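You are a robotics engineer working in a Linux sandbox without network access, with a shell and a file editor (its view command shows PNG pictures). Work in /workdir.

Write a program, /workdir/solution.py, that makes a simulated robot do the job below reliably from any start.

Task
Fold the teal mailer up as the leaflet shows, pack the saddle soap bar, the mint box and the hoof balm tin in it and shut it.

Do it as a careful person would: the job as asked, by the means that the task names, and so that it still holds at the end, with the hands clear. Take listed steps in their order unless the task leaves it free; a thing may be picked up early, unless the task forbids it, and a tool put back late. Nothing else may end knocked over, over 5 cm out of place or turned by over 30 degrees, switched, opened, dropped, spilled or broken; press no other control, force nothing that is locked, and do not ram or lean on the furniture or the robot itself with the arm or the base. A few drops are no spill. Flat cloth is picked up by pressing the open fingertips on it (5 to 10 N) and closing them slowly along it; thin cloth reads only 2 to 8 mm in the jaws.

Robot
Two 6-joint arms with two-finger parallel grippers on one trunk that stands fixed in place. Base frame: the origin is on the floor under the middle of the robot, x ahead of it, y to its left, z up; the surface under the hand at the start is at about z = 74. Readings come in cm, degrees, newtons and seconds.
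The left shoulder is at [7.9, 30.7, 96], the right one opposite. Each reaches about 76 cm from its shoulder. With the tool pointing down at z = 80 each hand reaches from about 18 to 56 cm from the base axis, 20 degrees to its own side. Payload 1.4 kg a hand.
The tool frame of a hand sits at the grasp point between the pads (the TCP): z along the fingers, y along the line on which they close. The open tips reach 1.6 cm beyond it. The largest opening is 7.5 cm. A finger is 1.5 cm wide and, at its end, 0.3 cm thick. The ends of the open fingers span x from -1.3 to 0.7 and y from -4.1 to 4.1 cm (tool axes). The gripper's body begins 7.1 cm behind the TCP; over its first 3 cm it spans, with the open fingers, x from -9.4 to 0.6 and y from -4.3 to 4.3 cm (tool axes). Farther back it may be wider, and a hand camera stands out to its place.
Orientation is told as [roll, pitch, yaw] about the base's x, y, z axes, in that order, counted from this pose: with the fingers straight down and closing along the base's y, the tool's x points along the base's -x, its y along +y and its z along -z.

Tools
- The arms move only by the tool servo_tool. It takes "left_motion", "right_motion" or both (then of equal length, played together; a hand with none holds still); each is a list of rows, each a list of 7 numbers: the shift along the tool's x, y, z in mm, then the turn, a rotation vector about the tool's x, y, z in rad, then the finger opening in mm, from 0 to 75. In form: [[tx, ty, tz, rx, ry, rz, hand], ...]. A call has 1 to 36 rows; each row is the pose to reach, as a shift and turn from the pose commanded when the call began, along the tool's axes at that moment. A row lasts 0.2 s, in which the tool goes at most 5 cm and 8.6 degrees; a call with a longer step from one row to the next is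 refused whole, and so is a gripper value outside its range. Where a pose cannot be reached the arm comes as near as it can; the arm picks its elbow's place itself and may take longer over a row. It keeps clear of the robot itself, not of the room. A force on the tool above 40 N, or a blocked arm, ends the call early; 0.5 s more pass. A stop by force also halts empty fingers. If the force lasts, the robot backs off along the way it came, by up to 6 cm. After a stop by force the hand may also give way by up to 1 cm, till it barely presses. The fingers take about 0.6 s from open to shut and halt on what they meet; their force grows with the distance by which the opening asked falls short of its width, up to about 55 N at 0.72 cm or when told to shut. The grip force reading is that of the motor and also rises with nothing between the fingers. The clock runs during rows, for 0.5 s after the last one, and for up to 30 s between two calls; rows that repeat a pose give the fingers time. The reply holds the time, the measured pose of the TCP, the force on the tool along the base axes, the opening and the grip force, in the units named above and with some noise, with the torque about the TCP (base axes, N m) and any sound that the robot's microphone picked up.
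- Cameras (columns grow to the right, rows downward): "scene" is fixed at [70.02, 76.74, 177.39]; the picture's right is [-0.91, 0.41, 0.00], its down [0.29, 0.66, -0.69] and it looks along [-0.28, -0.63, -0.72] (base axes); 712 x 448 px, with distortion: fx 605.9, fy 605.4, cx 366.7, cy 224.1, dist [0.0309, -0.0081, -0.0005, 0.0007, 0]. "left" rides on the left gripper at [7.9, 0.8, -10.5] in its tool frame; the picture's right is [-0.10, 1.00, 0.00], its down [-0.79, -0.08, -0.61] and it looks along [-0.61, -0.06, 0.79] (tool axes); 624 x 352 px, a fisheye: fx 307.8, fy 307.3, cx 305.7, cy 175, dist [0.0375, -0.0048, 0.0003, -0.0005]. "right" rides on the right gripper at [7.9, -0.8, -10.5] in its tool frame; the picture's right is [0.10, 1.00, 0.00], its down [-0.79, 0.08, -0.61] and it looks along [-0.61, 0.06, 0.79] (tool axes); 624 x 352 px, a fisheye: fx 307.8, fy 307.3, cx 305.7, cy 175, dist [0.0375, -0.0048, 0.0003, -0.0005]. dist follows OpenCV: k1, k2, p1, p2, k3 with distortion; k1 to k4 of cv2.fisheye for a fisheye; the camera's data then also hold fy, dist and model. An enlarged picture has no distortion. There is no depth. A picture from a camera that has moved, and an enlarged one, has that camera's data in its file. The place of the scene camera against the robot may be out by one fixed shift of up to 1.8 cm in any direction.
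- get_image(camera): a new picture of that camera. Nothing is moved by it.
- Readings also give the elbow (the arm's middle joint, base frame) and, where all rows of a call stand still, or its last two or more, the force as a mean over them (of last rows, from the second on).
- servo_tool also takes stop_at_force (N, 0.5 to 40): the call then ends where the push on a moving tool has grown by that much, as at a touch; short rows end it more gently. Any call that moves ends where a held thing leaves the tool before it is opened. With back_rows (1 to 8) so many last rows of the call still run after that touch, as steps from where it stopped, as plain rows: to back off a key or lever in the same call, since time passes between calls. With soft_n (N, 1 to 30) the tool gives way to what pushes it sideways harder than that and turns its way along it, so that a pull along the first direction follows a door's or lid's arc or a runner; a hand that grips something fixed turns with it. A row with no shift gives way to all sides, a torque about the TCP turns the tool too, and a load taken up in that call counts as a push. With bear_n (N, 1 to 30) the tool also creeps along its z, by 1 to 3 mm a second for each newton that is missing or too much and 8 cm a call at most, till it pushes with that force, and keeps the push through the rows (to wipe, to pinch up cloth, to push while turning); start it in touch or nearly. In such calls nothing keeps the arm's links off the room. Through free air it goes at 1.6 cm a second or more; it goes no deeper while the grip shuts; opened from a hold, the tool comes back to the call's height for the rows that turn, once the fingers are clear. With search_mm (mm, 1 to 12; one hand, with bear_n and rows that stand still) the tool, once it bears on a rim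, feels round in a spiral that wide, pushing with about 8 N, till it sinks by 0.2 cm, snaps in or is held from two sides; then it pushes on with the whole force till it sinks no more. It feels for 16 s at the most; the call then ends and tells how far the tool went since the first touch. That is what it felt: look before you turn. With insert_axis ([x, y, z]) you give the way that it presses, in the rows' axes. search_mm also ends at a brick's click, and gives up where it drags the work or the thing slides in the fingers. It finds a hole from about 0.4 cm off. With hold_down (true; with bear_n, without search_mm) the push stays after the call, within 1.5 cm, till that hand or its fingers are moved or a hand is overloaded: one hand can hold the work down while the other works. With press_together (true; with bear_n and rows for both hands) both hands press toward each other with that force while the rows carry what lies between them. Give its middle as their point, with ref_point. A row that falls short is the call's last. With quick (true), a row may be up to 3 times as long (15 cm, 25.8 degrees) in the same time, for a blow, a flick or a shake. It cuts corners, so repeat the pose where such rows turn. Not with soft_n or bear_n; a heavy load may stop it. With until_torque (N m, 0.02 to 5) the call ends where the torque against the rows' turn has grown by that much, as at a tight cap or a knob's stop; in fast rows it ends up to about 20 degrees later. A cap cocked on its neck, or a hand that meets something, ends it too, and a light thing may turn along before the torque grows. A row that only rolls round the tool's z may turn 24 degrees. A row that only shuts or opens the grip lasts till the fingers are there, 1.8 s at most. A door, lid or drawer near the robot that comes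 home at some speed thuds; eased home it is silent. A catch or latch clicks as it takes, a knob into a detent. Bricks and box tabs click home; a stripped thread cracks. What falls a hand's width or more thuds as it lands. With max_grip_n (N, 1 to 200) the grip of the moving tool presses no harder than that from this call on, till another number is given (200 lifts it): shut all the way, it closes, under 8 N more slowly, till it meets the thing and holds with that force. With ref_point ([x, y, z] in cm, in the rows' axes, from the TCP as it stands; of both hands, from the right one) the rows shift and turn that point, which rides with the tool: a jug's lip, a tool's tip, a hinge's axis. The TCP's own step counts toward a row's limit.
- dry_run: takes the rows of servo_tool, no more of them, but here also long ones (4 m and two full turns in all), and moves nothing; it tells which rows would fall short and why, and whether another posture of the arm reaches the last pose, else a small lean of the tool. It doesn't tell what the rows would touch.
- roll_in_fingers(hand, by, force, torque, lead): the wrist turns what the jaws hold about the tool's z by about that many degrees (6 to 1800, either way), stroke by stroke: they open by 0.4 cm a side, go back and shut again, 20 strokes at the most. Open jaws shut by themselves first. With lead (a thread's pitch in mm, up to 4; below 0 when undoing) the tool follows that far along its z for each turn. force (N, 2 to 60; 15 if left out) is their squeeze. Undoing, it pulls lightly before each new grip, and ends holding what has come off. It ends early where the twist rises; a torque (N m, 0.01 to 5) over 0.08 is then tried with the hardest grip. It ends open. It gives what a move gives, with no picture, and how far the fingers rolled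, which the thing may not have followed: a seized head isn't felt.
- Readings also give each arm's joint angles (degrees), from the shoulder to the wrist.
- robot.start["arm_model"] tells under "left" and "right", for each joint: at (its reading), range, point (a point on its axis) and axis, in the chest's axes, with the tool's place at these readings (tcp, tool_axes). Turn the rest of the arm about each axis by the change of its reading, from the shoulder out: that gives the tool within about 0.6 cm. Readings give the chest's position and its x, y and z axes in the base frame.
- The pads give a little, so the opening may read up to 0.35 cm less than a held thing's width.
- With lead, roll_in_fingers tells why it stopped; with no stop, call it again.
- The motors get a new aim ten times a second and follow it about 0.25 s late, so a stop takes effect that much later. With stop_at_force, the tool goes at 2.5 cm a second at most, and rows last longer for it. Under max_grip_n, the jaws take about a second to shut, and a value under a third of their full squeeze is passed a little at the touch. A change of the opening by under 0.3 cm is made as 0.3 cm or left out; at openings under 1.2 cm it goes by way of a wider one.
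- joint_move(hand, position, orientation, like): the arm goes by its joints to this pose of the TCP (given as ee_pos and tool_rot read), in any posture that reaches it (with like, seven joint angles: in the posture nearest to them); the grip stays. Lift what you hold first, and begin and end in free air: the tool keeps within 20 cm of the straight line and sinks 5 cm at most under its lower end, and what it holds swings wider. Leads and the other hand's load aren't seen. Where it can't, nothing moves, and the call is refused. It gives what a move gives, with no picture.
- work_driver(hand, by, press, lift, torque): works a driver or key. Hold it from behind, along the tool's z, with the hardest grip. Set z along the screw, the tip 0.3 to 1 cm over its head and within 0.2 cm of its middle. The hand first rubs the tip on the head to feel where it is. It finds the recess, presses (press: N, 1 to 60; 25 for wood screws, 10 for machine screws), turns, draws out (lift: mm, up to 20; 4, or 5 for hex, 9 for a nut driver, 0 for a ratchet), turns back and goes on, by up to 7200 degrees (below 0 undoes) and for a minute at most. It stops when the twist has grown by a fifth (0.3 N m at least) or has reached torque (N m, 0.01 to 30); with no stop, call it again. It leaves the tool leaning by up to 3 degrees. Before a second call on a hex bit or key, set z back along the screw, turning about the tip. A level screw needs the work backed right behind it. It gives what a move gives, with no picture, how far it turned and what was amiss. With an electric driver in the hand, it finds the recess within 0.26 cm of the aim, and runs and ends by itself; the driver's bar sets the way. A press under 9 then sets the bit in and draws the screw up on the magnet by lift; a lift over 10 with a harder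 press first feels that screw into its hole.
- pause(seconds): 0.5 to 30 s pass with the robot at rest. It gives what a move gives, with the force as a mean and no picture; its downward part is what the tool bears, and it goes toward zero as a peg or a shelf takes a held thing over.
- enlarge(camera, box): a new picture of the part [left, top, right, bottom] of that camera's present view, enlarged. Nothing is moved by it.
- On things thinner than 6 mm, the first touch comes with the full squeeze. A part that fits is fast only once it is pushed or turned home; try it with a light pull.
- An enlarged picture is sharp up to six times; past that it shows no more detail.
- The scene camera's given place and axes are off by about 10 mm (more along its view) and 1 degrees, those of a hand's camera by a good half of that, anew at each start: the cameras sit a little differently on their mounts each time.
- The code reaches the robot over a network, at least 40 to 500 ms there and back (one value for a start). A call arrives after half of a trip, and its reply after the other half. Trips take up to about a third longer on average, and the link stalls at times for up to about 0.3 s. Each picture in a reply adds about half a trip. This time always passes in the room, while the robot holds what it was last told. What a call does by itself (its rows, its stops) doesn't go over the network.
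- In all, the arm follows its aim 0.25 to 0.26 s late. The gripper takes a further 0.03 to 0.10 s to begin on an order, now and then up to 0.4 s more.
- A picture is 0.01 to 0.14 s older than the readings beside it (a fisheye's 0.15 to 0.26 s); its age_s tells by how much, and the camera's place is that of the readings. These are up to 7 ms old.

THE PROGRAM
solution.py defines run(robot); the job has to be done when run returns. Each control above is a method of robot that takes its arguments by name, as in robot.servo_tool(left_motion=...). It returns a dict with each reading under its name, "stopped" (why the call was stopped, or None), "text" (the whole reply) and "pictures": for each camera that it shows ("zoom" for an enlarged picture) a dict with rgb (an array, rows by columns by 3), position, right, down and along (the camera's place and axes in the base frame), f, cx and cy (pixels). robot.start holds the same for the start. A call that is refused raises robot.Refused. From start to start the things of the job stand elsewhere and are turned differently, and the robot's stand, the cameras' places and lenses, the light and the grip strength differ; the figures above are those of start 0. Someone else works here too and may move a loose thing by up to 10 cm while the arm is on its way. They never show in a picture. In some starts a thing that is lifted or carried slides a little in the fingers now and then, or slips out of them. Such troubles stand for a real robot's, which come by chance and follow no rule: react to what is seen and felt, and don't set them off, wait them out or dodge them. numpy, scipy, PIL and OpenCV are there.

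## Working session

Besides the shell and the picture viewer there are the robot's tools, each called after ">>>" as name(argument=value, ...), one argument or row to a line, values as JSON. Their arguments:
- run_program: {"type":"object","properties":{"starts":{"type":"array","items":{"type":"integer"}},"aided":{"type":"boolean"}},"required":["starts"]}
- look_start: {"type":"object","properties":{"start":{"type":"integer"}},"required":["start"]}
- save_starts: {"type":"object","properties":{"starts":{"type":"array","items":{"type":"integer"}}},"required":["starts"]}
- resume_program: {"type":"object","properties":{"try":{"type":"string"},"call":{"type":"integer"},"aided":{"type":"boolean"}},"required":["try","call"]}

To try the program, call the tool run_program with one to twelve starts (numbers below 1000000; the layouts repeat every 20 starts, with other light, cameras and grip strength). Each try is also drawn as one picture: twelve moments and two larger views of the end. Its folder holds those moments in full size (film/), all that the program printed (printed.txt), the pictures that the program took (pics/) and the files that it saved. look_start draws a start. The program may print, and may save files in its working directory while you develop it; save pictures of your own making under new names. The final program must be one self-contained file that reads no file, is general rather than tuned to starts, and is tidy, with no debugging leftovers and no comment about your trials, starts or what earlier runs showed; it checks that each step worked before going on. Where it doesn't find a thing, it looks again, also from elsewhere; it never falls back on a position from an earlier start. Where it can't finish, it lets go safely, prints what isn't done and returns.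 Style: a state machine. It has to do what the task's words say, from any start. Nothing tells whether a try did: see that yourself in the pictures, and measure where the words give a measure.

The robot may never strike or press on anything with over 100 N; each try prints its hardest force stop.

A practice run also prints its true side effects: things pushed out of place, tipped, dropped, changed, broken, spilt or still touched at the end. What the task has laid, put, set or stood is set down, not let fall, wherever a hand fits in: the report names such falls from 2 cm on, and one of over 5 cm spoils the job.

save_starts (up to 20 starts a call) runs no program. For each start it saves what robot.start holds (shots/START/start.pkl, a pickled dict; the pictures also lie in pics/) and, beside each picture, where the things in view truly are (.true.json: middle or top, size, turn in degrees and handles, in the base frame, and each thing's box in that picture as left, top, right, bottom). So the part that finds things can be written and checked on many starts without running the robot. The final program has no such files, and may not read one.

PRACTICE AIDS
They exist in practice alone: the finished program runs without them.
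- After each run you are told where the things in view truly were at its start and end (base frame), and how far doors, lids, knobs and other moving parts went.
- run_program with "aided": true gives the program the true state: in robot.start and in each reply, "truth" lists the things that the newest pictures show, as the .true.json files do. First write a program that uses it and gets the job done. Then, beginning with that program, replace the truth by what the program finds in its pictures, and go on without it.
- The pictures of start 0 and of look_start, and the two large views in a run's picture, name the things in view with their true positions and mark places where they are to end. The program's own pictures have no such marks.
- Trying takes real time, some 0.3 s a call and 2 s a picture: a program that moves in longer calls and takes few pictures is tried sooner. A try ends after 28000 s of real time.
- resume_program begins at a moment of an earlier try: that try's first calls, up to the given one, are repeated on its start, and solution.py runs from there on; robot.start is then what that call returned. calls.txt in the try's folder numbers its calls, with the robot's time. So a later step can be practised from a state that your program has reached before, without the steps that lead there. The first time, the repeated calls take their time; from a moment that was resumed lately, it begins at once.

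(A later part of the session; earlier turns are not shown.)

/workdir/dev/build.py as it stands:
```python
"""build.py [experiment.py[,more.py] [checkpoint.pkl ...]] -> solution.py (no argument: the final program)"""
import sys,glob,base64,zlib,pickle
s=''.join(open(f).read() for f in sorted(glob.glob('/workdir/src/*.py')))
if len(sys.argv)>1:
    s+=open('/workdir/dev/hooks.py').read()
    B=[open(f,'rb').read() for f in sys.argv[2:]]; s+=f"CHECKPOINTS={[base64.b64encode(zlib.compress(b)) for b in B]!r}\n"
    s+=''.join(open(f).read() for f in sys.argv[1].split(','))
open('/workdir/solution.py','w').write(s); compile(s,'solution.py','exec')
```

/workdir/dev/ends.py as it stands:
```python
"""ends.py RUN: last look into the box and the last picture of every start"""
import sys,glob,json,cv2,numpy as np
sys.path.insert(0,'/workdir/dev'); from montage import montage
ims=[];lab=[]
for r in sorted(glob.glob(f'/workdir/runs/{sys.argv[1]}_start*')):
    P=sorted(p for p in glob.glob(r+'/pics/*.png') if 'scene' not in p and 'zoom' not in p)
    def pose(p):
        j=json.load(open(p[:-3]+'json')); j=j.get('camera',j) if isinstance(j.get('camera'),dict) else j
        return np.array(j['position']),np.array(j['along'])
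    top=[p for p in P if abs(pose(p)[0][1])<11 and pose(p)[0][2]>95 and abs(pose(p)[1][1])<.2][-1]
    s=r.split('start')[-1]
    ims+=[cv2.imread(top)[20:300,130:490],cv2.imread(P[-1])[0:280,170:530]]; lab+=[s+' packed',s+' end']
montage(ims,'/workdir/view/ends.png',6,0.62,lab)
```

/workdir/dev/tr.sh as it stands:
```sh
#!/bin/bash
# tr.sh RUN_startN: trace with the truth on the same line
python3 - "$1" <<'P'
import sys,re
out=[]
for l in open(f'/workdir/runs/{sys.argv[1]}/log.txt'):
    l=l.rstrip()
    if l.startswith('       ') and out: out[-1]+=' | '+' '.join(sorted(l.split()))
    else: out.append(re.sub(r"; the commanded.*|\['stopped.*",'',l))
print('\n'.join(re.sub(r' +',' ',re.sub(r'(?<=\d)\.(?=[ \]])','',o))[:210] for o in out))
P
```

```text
truly, at the start (base frame, cm): teal mailer middle [35.4, -6.7, 74.1], turned -123.0 degrees; saddle soap bar middle [54.4, 21.2, 74.9], turned -51.0 degrees; teal mailer inside top [35.7, -6.9, 74.3], turned -123.0 degrees; mint box middle [29.9, 14.4, 74.8], turned 143.0 degrees; hoof balm tin middle [47.3, -35.0, 74.9], turned -69.0 degrees; teal mailer left front ear middle [34.7, 7.2, 74.1], turned to -0.0 degrees (shut 90.0, open 0.0); teal mailer left outer wall middle [42.3, 3.8, 74.1], turned to -0.0 degrees (shut 90.0, open 0.0); teal mailer front wall middle [28.5, -2.2, 74.1], turned to 0.0 degrees (shut 90.0, open 0.0); teal mailer left wall top middle [44.2, 6.7, 74.1], turned to -0.0 degrees (shut 90.0, open 0.0); teal mailer left inner wall middle [46.0, 9.5, 74.1], turned to -0.0 degrees (shut 90.0, open 0.0); teal mailer right outer wall middle [28.6, -17.1, 74.1], turned to -0.0 degrees (shut 90.0, open 0.0); teal mailer right front ear middle [22.4, -11.6, 74.1], turned to -0.0 degrees (shut 90.0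, open 0.0); teal mailer right wall top middle [26.7, -20.1, 74.1], turned to -0.0 degrees (shut 90.0, open 0.0); teal mailer right back ear middle [36.1, -20.6, 74.1], turned to 0.0 degrees (shut 90.0, open 0.0); teal mailer back wall middle [42.4, -11.2, 74.1], turned to -0.0 degrees (shut 90.0, open 0.0); teal mailer right inner wall middle [24.8, -22.9, 74.1], turned to -0.0 degrees (shut 90.0, open 0.0)
truly, at the end (base frame, cm): teal mailer middle [38.9, -1.8, 74.1], turned -91.0 degrees; teal mailer left wall top middle [39.0, 7.3, 80.5], turned to 80.4 degrees (shut 90.0, open 0.0); teal mailer right wall top middle [38.7, -10.8, 80.5], turned to 81.6 degrees (shut 90.0, open 0.0); teal mailer left lid wing middle [39.1, 6.5, 77.9], turned to 89.1 degrees (shut 90.0, open 0.0); teal mailer left outer wall middle [39.0, 7.6, 77.3], turned to 89.6 degrees (shut 90.0, open 0.0); teal mailer left inner wall middle [39.0, 6.9, 77.5], turned to 98.9 degrees (shut 90.0, open 0.0); teal mailer right lid wing middle [38.9, -9.9, 77.9], turned to 90.8 degrees (shut 90.0, open 0.0); teal mailer right outer wall middle [38.7, -11.1, 77.3], turned to 89.6 degrees (shut 90.0, open 0.0); teal mailer right inner wall middle [38.7, -10.4, 77.5], turned to 97.6 degrees (shut 90.0, open 0.0); teal mailer lid middle [38.9, -1.8, 80.2], turned to 91.4 degrees (shut 90.0, open 0.0); teal mailer front wall middle [33.7, -1.7, 77.3], turned to 89.2 degrees (shut 90.0, open 0.0); mailer leaflet middle [74.3, 1.5, 87.3], turned -86.0 degrees
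truly, parts that move: teal mailer left front ear turns from 90 (shut) to 0 (open) degrees: -0 at the start, -40.7 to 170.1 on the way, 89.5 at the end; teal mailer left outer wall turns from 90 (shut) to 0 (open) degrees: -0 at the start, -0 to 90.6 on the way, 89.6 at the end; teal mailer front wall turns from 90 (shut) to 0 (open) degrees: 0 at the start, 0 to 150.2 on the way, 89.2 at the end; teal mailer left wall top turns from 90 (shut) to 0 (open) degrees: -0 at the start, -0 to 99.2 on the way, 80.4 at the end; teal mailer left inner wall turns from 90 (shut) to 0 (open) degrees: -0 at the start, -0 to 100.3 on the way, 98.9 at the end; teal mailer right outer wall turns from 90 (shut) to 0 (open) degrees: -0 at the start, -0 to 90.4 on the way, 89.6 at the end; teal mailer right front ear turns from 90 (shut) to 0 (open) degrees: -0 at the start, -40.7 to 167.5 on the way, 89.5 at the end; teal mailer right wall top turns from 90 (shut) to 0 (open) degrees: -0 at the start, -0 to 98.1 on the way, 81.6 at the end
survey
park mint box
shift
shift
calibrate
crease
shift
back wall
front wall
ears left
shift
back upright
ears right
back upright
side right
side left
shift
pack saddle soap bar
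shift
pack mint box
pack hoof balm tin
tuck
wing right
wing right
square wing left
square wing right
close
The mailer is folded, packed and shut.

start 149: the program ran to its end; ended at 1213 s after 440 calls; force stops 0; side effects: none; picture: runs/149_start149/film.png
truly, at the start (base frame, cm): teal mailer middle [38.8, -2.6, 74.1], turned -107.0 degrees; saddle soap bar middle [60.5, 23.1, 74.9], turned -99.0 degrees; teal mailer inside top [39.2, -2.7, 74.3], turned -107.0 degrees; mint box middle [33.8, 27.1, 74.8], turned 114.0 degrees; hoof balm tin middle [32.7, -38.5, 74.9], turned -66.0 degrees; teal mailer right front ear middle [27.7, -11.0, 74.1], turned to -0.0 degrees (shut 90.0, open 0.0); teal mailer right outer wall middle [35.1, -14.6, 74.1], turned to -0.0 degrees (shut 90.0, open 0.0); teal mailer right wall top middle [34.1, -17.9, 74.1], turned to -0.0 degrees (shut 90.0, open 0.0); teal mailer right inner wall middle [33.1, -21.2, 74.1], turned to -0.0 degrees (shut 90.0, open 0.0); teal mailer front wall middle [30.9, -0.2, 74.1], turned to 0.0 degrees (shut 90.0, open 0.0); teal mailer right back ear middle [43.3, -15.8, 74.1], turned to 0.0 degrees (shut 90.0, open 0.0); teal mailer back wall middle [46.7, -5.1, 74.1], turned to -0.0 degrees (shut 90.0, open 0.0); teal mailer right lid wing middle [51.4, -17.5, 74.1], turned to 0.0 degrees (shut 90.0, open 0.0); teal mailer left front ear middle [34.3, 10.5, 74.1], turned to -0.0 degrees (shut 90.0, open 0.0); teal mailer lid middle [54.5, -7.4, 74.1], turned to -0.0 degrees (shut 90.0, open 0.0); teal mailer left outer wall middle [42.4, 9.3, 74.1], turned to -0.0 degrees (shut 90.0, open 0.0)
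truly, at the end (base frame, cm): teal mailer right wall top middle [39.4, -8.9, 80.5], turned to 80.3 degrees (shut 90.0, open 0.0); teal mailer left wall top middle [39.4, 9.1, 80.5], turned to 81.7 degrees (shut 90.0, open 0.0); teal mailer right lid wing middle [39.5, -8.1, 77.9], turned to 90.8 degrees (shut 90.0, open 0.0); teal mailer right outer wall middle [39.4, -9.3, 77.3], turned to 89.6 degrees (shut 90.0, open 0.0); teal mailer right inner wall middle [39.4, -8.5, 77.5], turned to 99.0 degrees (shut 90.0, open 0.0); teal mailer left lid wing middle [39.5, 8.3, 77.9], turned to 89.9 degrees (shut 90.0, open 0.0); teal mailer left outer wall middle [39.4, 9.4, 77.3], turned to 89.6 degrees (shut 90.0, open 0.0); teal mailer left inner wall middle [39.4, 8.7, 77.5], turned to 97.5 degrees (shut 90.0, open 0.0); teal mailer lid middle [39.4, 0.1, 80.2], turned to 91.4 degrees (shut 90.0, open 0.0); teal mailer front wall middle [34.2, 0.1, 77.3], turned to 89.2 degrees (shut 90.0, open 0.0); teal mailer back wall middle [44.5, 0.1, 77.3], turned to 91.2 degrees (shut 90.0, open 0.0)
truly, parts that move: teal mailer right front ear turns from 90 (shut) to 0 (open) degrees: -0 at the start, -14.2 to 167.5 on the way, 89.5 at the end; teal mailer right outer wall turns from 90 (shut) to 0 (open) degrees: -0 at the start, -0 to 90.5 on the way, 89.6 at the end; teal mailer right wall top turns from 90 (shut) to 0 (open) degrees: -0 at the start, -0 to 98 on the way, 80.3 at the end; teal mailer right inner wall turns from 90 (shut) to 0 (open) degrees: -0 at the start, -0 to 105.8 on the way, 99 at the end; teal mailer front wall turns from 90 (shut) to 0 (open) degrees: 0 at the start, 0 to 141.7 on the way, 89.2 at the end; teal mailer right back ear turns from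 90 (shut) to 0 (open) degrees: 0 at the start, -77.3 to 157.7 on the way, 89.5 at the end; teal mailer back wall turns from 90 (shut) to 0 (open) degrees: -0 at the start, -0.2 to 160.8 on the way, 91.2 at the end; teal mailer right lid wing turns from 90 (shut) to 0 (open) degrees: 0 at the start, 0 to 156.4 on the way, 90.8 at the end
survey
park mint box
shift
calibrate
crease
back wall
shift
front wall
ears left
back upright
ears right
back upright
side right
shift
side left
pack saddle soap bar
pack mint box
pack hoof balm tin
tuck
shift
wing right
square wing left
close
The mailer is folded, packed and shut.
```

```bash
cd /workdir; grep -c setback runs/149_start*/printed.txt; python3 dev/ends.py 149; ls -la view/ends.png
```

```text
runs/149_start140/printed.txt:0
runs/149_start141/printed.txt:0
runs/149_start142/printed.txt:0
runs/149_start143/printed.txt:0
runs/149_start144/printed.txt:0
runs/149_start145/printed.txt:0
runs/149_start146/printed.txt:0
runs/149_start147/printed.txt:0
runs/149_start148/printed.txt:0
runs/149_start149/printed.txt:0
-rw-r--r-- 1 agent agent 1256481 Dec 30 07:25 view/ends.png
```

View /workdir/view/ends.png

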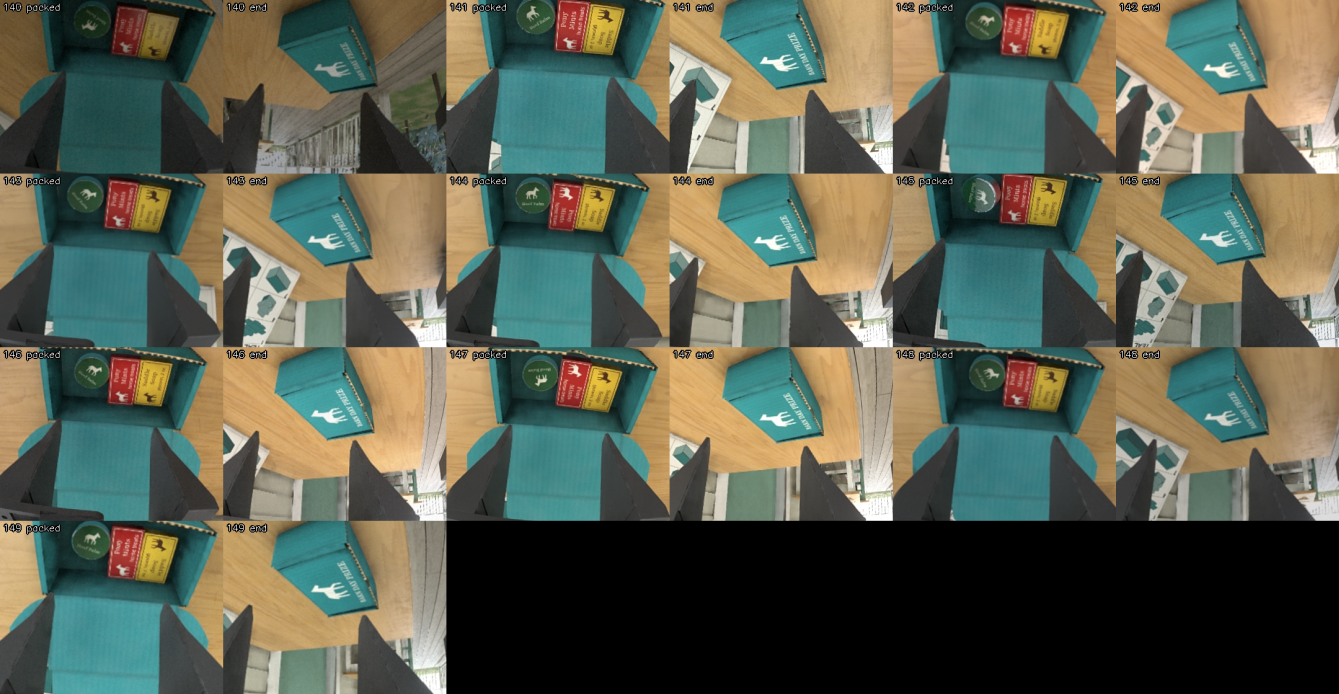

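```bash
cd /workdir; cat > dev/o.py <<'P'
TRACE=('slide_in_box',); SNAP=False
def FIRST(job):
    job.packed={}; job.tries['pack','saddle soap bar']=1
P
python3 dev/build.py dev/w.py,dev/o.py runs/148_start136/ck_325.pkl; wc -l solution.py
```

```text
2367 solution.py
```

>>> resume_program(
  try="148_start136",
  call=325,
  aided=true,
)

```text
start 136: the program ran to its end; ended at 1346 s after 146 calls; force stops 0; side effects: none; picture: runs/150_start136/film.png
truly, at the start (base frame, cm): teal mailer middle [29.5, 11.4, 74.1], turned -124.0 degrees; saddle soap bar middle [51.0, 24.5, 74.9], turned 101.0 degrees; teal mailer inside top [29.8, 11.2, 74.3], turned -124.0 degrees; mint box middle [41.8, 37.1, 74.8], turned -127.0 degrees; hoof balm tin middle [41.0, -31.8, 74.9], turned 4.0 degrees; teal mailer right back ear middle [29.9, -2.5, 74.1], turned to 0.0 degrees (shut 90.0, open 0.0); teal mailer right outer wall middle [22.5, 1.0, 74.1], turned to -0.0 degrees (shut 90.0, open 0.0); teal mailer right wall top middle [20.5, -1.9, 74.1], turned to -0.0 degrees (shut 90.0, open 0.0); teal mailer right inner wall middle [18.6, -4.7, 74.1], turned to -0.0 degrees (shut 90.0, open 0.0); teal mailer right lid wing middle [37.2, -6.5, 74.1], turned to 0.0 degrees (shut 90.0, open 0.0); teal mailer back wall middle [36.4, 6.7, 74.1], turned to -0.0 degrees (shut 90.0, open 0.0); teal mailer right front ear middle [16.4, 6.6, 74.1], turned to -0.0 degrees (shut 90.0, open 0.0); teal mailer lid middle [43.1, 2.2, 74.1], turned to -0.0 degrees (shut 90.0, open 0.0); teal mailer front wall middle [22.6, 16.0, 74.1], turned to 0.0 degrees (shut 90.0, open 0.0); teal mailer tuck flap middle [49.6, -2.1, 74.1], turned to -0.0 degrees (shut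 90.0, open 0.0); teal mailer left back ear middle [42.5, 16.2, 74.1], turned to 0.0 degrees (shut 90.0, open 0.0)
truly, at the end (base frame, cm): teal mailer left wall top middle [36.7, 2.4, 80.5], turned to 80.1 degrees (shut 90.0, open 0.0); teal mailer right wall top middle [36.9, -15.6, 80.5], turned to 80.3 degrees (shut 90.0, open 0.0); teal mailer left lid wing middle [36.8, 1.6, 77.9], turned to 91.1 degrees (shut 90.0, open 0.0); teal mailer left outer wall middle [36.7, 2.8, 77.3], turned to 89.6 degrees (shut 90.0, open 0.0); teal mailer left inner wall middle [36.7, 2.1, 77.5], turned to 99.1 degrees (shut 90.0, open 0.0); teal mailer right lid wing middle [37.1, -14.7, 77.9], turned to 91.4 degrees (shut 90.0, open 0.0); teal mailer right outer wall middle [37.0, -15.9, 77.3], turned to 89.6 degrees (shut 90.0, open 0.0); teal mailer right inner wall middle [36.9, -15.2, 77.5], turned to 99.0 degrees (shut 90.0, open 0.0); teal mailer lid middle [36.8, -6.6, 80.2], turned to 91.4 degrees (shut 90.0, open 0.0); teal mailer front wall middle [31.6, -6.7, 77.3], turned to 89.2 degrees (shut 90.0, open 0.0); mailer leaflet middle [66.5, 2.9, 87.3], turned -92.0 degrees
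truly, parts that move: teal mailer right back ear turns from 90 (shut) to 0 (open) degrees: 0 at the start, -71.3 to 154.2 on the way, 89.5 at the end; teal mailer right outer wall turns from 90 (shut) to 0 (open) degrees: -0 at the start, -0 to 90.4 on the way, 89.6 at the end; teal mailer right wall top turns from 90 (shut) to 0 (open) degrees: -0 at the start, -0.1 to 99.5 on the way, 80.3 at the end; teal mailer right inner wall turns from 90 (shut) to 0 (open) degrees: -0 at the start, -0 to 107.7 on the way, 99 at the end; teal mailer right lid wing turns from 90 (shut) to 0 (open) degrees: 0 at the start, -0.4 to 166.8 on the way, 91.4 at the end; teal mailer back wall turns from 90 (shut) to 0 (open) degrees: -0 at the start, -0.2 to 158.9 on the way, 91.2 at the end; teal mailer right front ear turns from 90 (shut) to 0 (open) degrees: -0 at the start, -35.7 to 166.1 on the way, 89.5 at the end; teal mailer lid turns from 90 (shut) to 0 (open) degrees: -0 at the start, -86.8 to 91.5 on the way, 91.4 at the end
```

```bash
cd /workdir; cp final_149.py solution.py; r=$(ls -d runs/150_* | head -1); dev/tr.sh ${r#runs/} | cut -c1-170
```

```text
325 t939 pack saddle soap bar
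pack saddle soap bar
 saw a0.82 M(37.1,-6.3,-90) front=90 back=90 lid=-47 lfe=90 lbe=90 lo=90 lt=90 li=90 rfe=90 rbe=90 rw=6 ro=90 rt=90 ri=90 | [-0.24 -0.23 -0.13] lt+10 li-9 rt+10 ri-10
 find soap [-4.53 0.48] 181 f0.74 err [ 1.05 -0.45]
331 t951 settle saddle soap bar
settle saddle soap bar
 337 slide_in_box l tip=[ 4.9 -0.4 11.1] e=[-0.3 0.1 0.1] dR=[ 1 -1 -1] g=0.00
 338 slide_in_box l tip=[ 5.4 -0.9 3.9] e=[ 0.2 -0.4 -0.1] dR=[-1 1 0] g=0.00
 339 slide_in_box l tip=[ 5.3 -0.7 2 ] e=[ 0.1 -0.2 -0.1] dR=[-0 1 0] g=0.00
 340 slide_in_box l tip=[4.8 1.6 2 ] e=[ 0.2 0.1 -0 ] dR=[ 0 0 -0] g=0.00
 341 slide_in_box l tip=[20 -1.7 15.1] e=[0 0.3 0.1] dR=[1 0 1] g=0.00
 saw a0.84 M(36.8,-6.3,-91) front=90 back=90 lid=-54 lfe=90 lbe=90 lo=90 lt=90 li=90 rfe=90 rbe=90 rw=6 ro=90 rt=90 ri=90 | [-0.18 -0.27 0.14] lt+10 li-9 rt+10 ri-10
 find soap [-3.8 1.53] -1 f0.87 err [ 0.1 -0.85]
348 t1000 pack mint box
pack mint box
 find mint [42.45 36.35] 51 f0.90 err [ 0.65 -0.75]
 find mint [42.45 36.3 ] 52 f0.90 err [ 0.65 -0.8 ]
 saw a0.74 M(36.7,-6.2,-91) front=90 back=90 lid=-56 lfe=90 lbe=90 lo=90 lt=90 li=90 rfe=90 rbe=90 rw=6 ro=90 rt=90 ri=90 | [-0.25 -0.16 0.07] lt+10 li-9 rt+10
 saw a0.81 M(36.8,-6.2,-91) front=90 back=90 lid=-54 lfe=90 lbe=90 lo=90 lt=90 li=90 rfe=90 rbe=90 rw=6 ro=90 rt=90 ri=90 | [-0.17 -0.29 0.1 ] lt+10 li-9 rt+10 ri-10
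 find mint [0.94 1.22] -2 f0.82 err [-0.1 -1 ]
368 t1052 pack hoof balm tin
pack hoof balm tin
 find balm [ 47.15 -30 ] 0 f0.79 err [-1.25 -1 ]
 find balm [ 46.95 -29.95] 0 f0.75 err [-1.45 -0.95]
 saw a0.73 M(36.7,-7.1,-90) front=90 back=89 lid=-50 tuck=-7 lfe=90 lbe=90 lw=-3 lo=90 lt=90 li=90 rfe=90 rbe=90 rw=6 ro=90 rt=90 ri=90 | [-0.13 -0.39 0.7 ] lt+10 li-9 rt
 saw a0.83 M(36.6,-7.0,-90) front=90 back=90 lid=-52 lfe=90 lbe=90 lo=90 lt=90 li=90 rfe=90 rbe=90 rw=6 ro=90 rt=90 ri=90 | [-0.2 -0.19 -0.1 ] lt+10 li-9 rt+10 ri-9
 find balm [ 3.47 -0.04] 0 f0.65 err [-0.1 -0.5]
393 t1118 tuck
tuck
 saw a0.79 M(36.9,-7.1,-90) front=89 back=90 lid=-5 tuck=80 lfe=90 lbe=90 lo=90 lt=90 li=90 rfe=90 rbe=90 rw=98 ro=90 rt=90 ri=90 | [-0.21 -0.23 0.09] lt+10 li-9 rt+10 ri
427 t1220 wing left
wing left
 saw a0.78 M(36.7,-7.1,-91) front=90 back=90 lid=-16 tuck=80 lfe=90 lbe=90 lw=92 lo=90 lt=90 li=90 rfe=90 rbe=90 rw=100 ro=90 rt=90 ri=90 | [-0.21 -0.3 0.32] lt+10 li-9 r
446 t1272 square_wing right
square wing right
 saw a0.75 M(36.7,-7.1,-91) front=89 back=90 lid=-15 tuck=79 lfe=90 lbe=90 lw=92 lo=90 lt=90 li=90 rfe=90 rbe=90 rw=93 ro=90 rt=90 ri=90 | [-0.17 -0.19 0.42] lt+10 li-9 r
455 t1296 close
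close
 ! 462 stopped in row 6 (right hand): the held thing left the tool
 saw a0.86 M(36.6,-7.4,-90) front=89 back=92 lid=88 tuck=105 lfe=90 lbe=90 lw=90 lo=90 lt=90 li=90 rfe=90 rbe=90 rw=90 ro=90 rt=90 ri=90 | [-0.16 -0.27 0.17] tuck+17 lt+1
 saw a0.82 M(36.6,-7.4,-90) front=89 back=92 lid=85 tuck=98 lfe=90 lbe=90 lw=90 lo=90 lt=90 li=90 rfe=90 rbe=90 rw=90 ro=90 rt=90 ri=90 | [-0.15 -0.26 0.17] lid-6 tuck+10
The mailer is folded, packed and shut.
end 471 t1345
```

```bash
cd /workdir; cmp solution.py final_149.py && cmp solution.py runs/149_start140/solution.py && echo "solution.py is the build of run 149"; grep -n "#" solution.py | grep -v -- "-----"; grep -n -i "pickle\|truth\|start [0-9]\|trial" solution.py; sed -n 1,16p solution.py
```

```text
solution.py is the build of run 149
74:STIFFNESS = np.radians(vec(80, 80, 80, 10, 10, 10))     # N m per degree
75:DEAD_BAND = vec(0.38, 1.15, 0.87, 0.85, 0.9, 0.9)       # by so much friction holds a joint back
83:                + [(7.9, 0, -10.5, 2.9), (-4.4, 0, -13, 3.1), (-4.4, 0, -16.6, 3.5)])      # balls: x, y, z, radius
260:    rows = rows[(np.abs(rows[:, 1]) < INNER_END - 0.1) | (np.abs(rows[:, 2]) > 1.3)]      # the tabs are white
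643:        return np.hypot(x[0], y[0]) - item.width / 2        # a tin's wall mirrors the table: only its top counts
854:HELD_SLOPE = 80     # of the lid while a hand holds it
855:HALF_ROLLED = 55    # degrees of curl in a side wall
856:SET_TIME = 7        # s for which a crease is held bent, so that it springs back less
1105:            else:       # at first the camera is turned away from the trunk
1401:GRIP_HEIGHT = 0.6       # of the fingertips above what the thing lies on
1616:# Outlines on one side of the mailer: what has to lie on the table, and what the card and the hands take up
1617:# in front of the leaflet.
1623:# Boxes (middle X, Y, half width, half depth) that the card sweeps, or in which the fingers pass low over the table.
2119:            elif agreed is not False:       # from low down the sheen may hide its colour; the grip will tell
"""Folds the teal mailer, packs the soap, the mint box and the tin in it and shuts it.

Lengths are in cm, angles in degrees, forces in N. The mailer's frame has its origin on the table
under the middle of the base, X to the right, Y toward the lid and Z up.
"""
import re
from collections import Counter, namedtuple
from functools import partial

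import cv2
import numpy as np
from scipy.optimize import least_squares
from scipy.spatial import KDTree
from scipy.spatial.transform import Rotation

TABLE = 74.0
```

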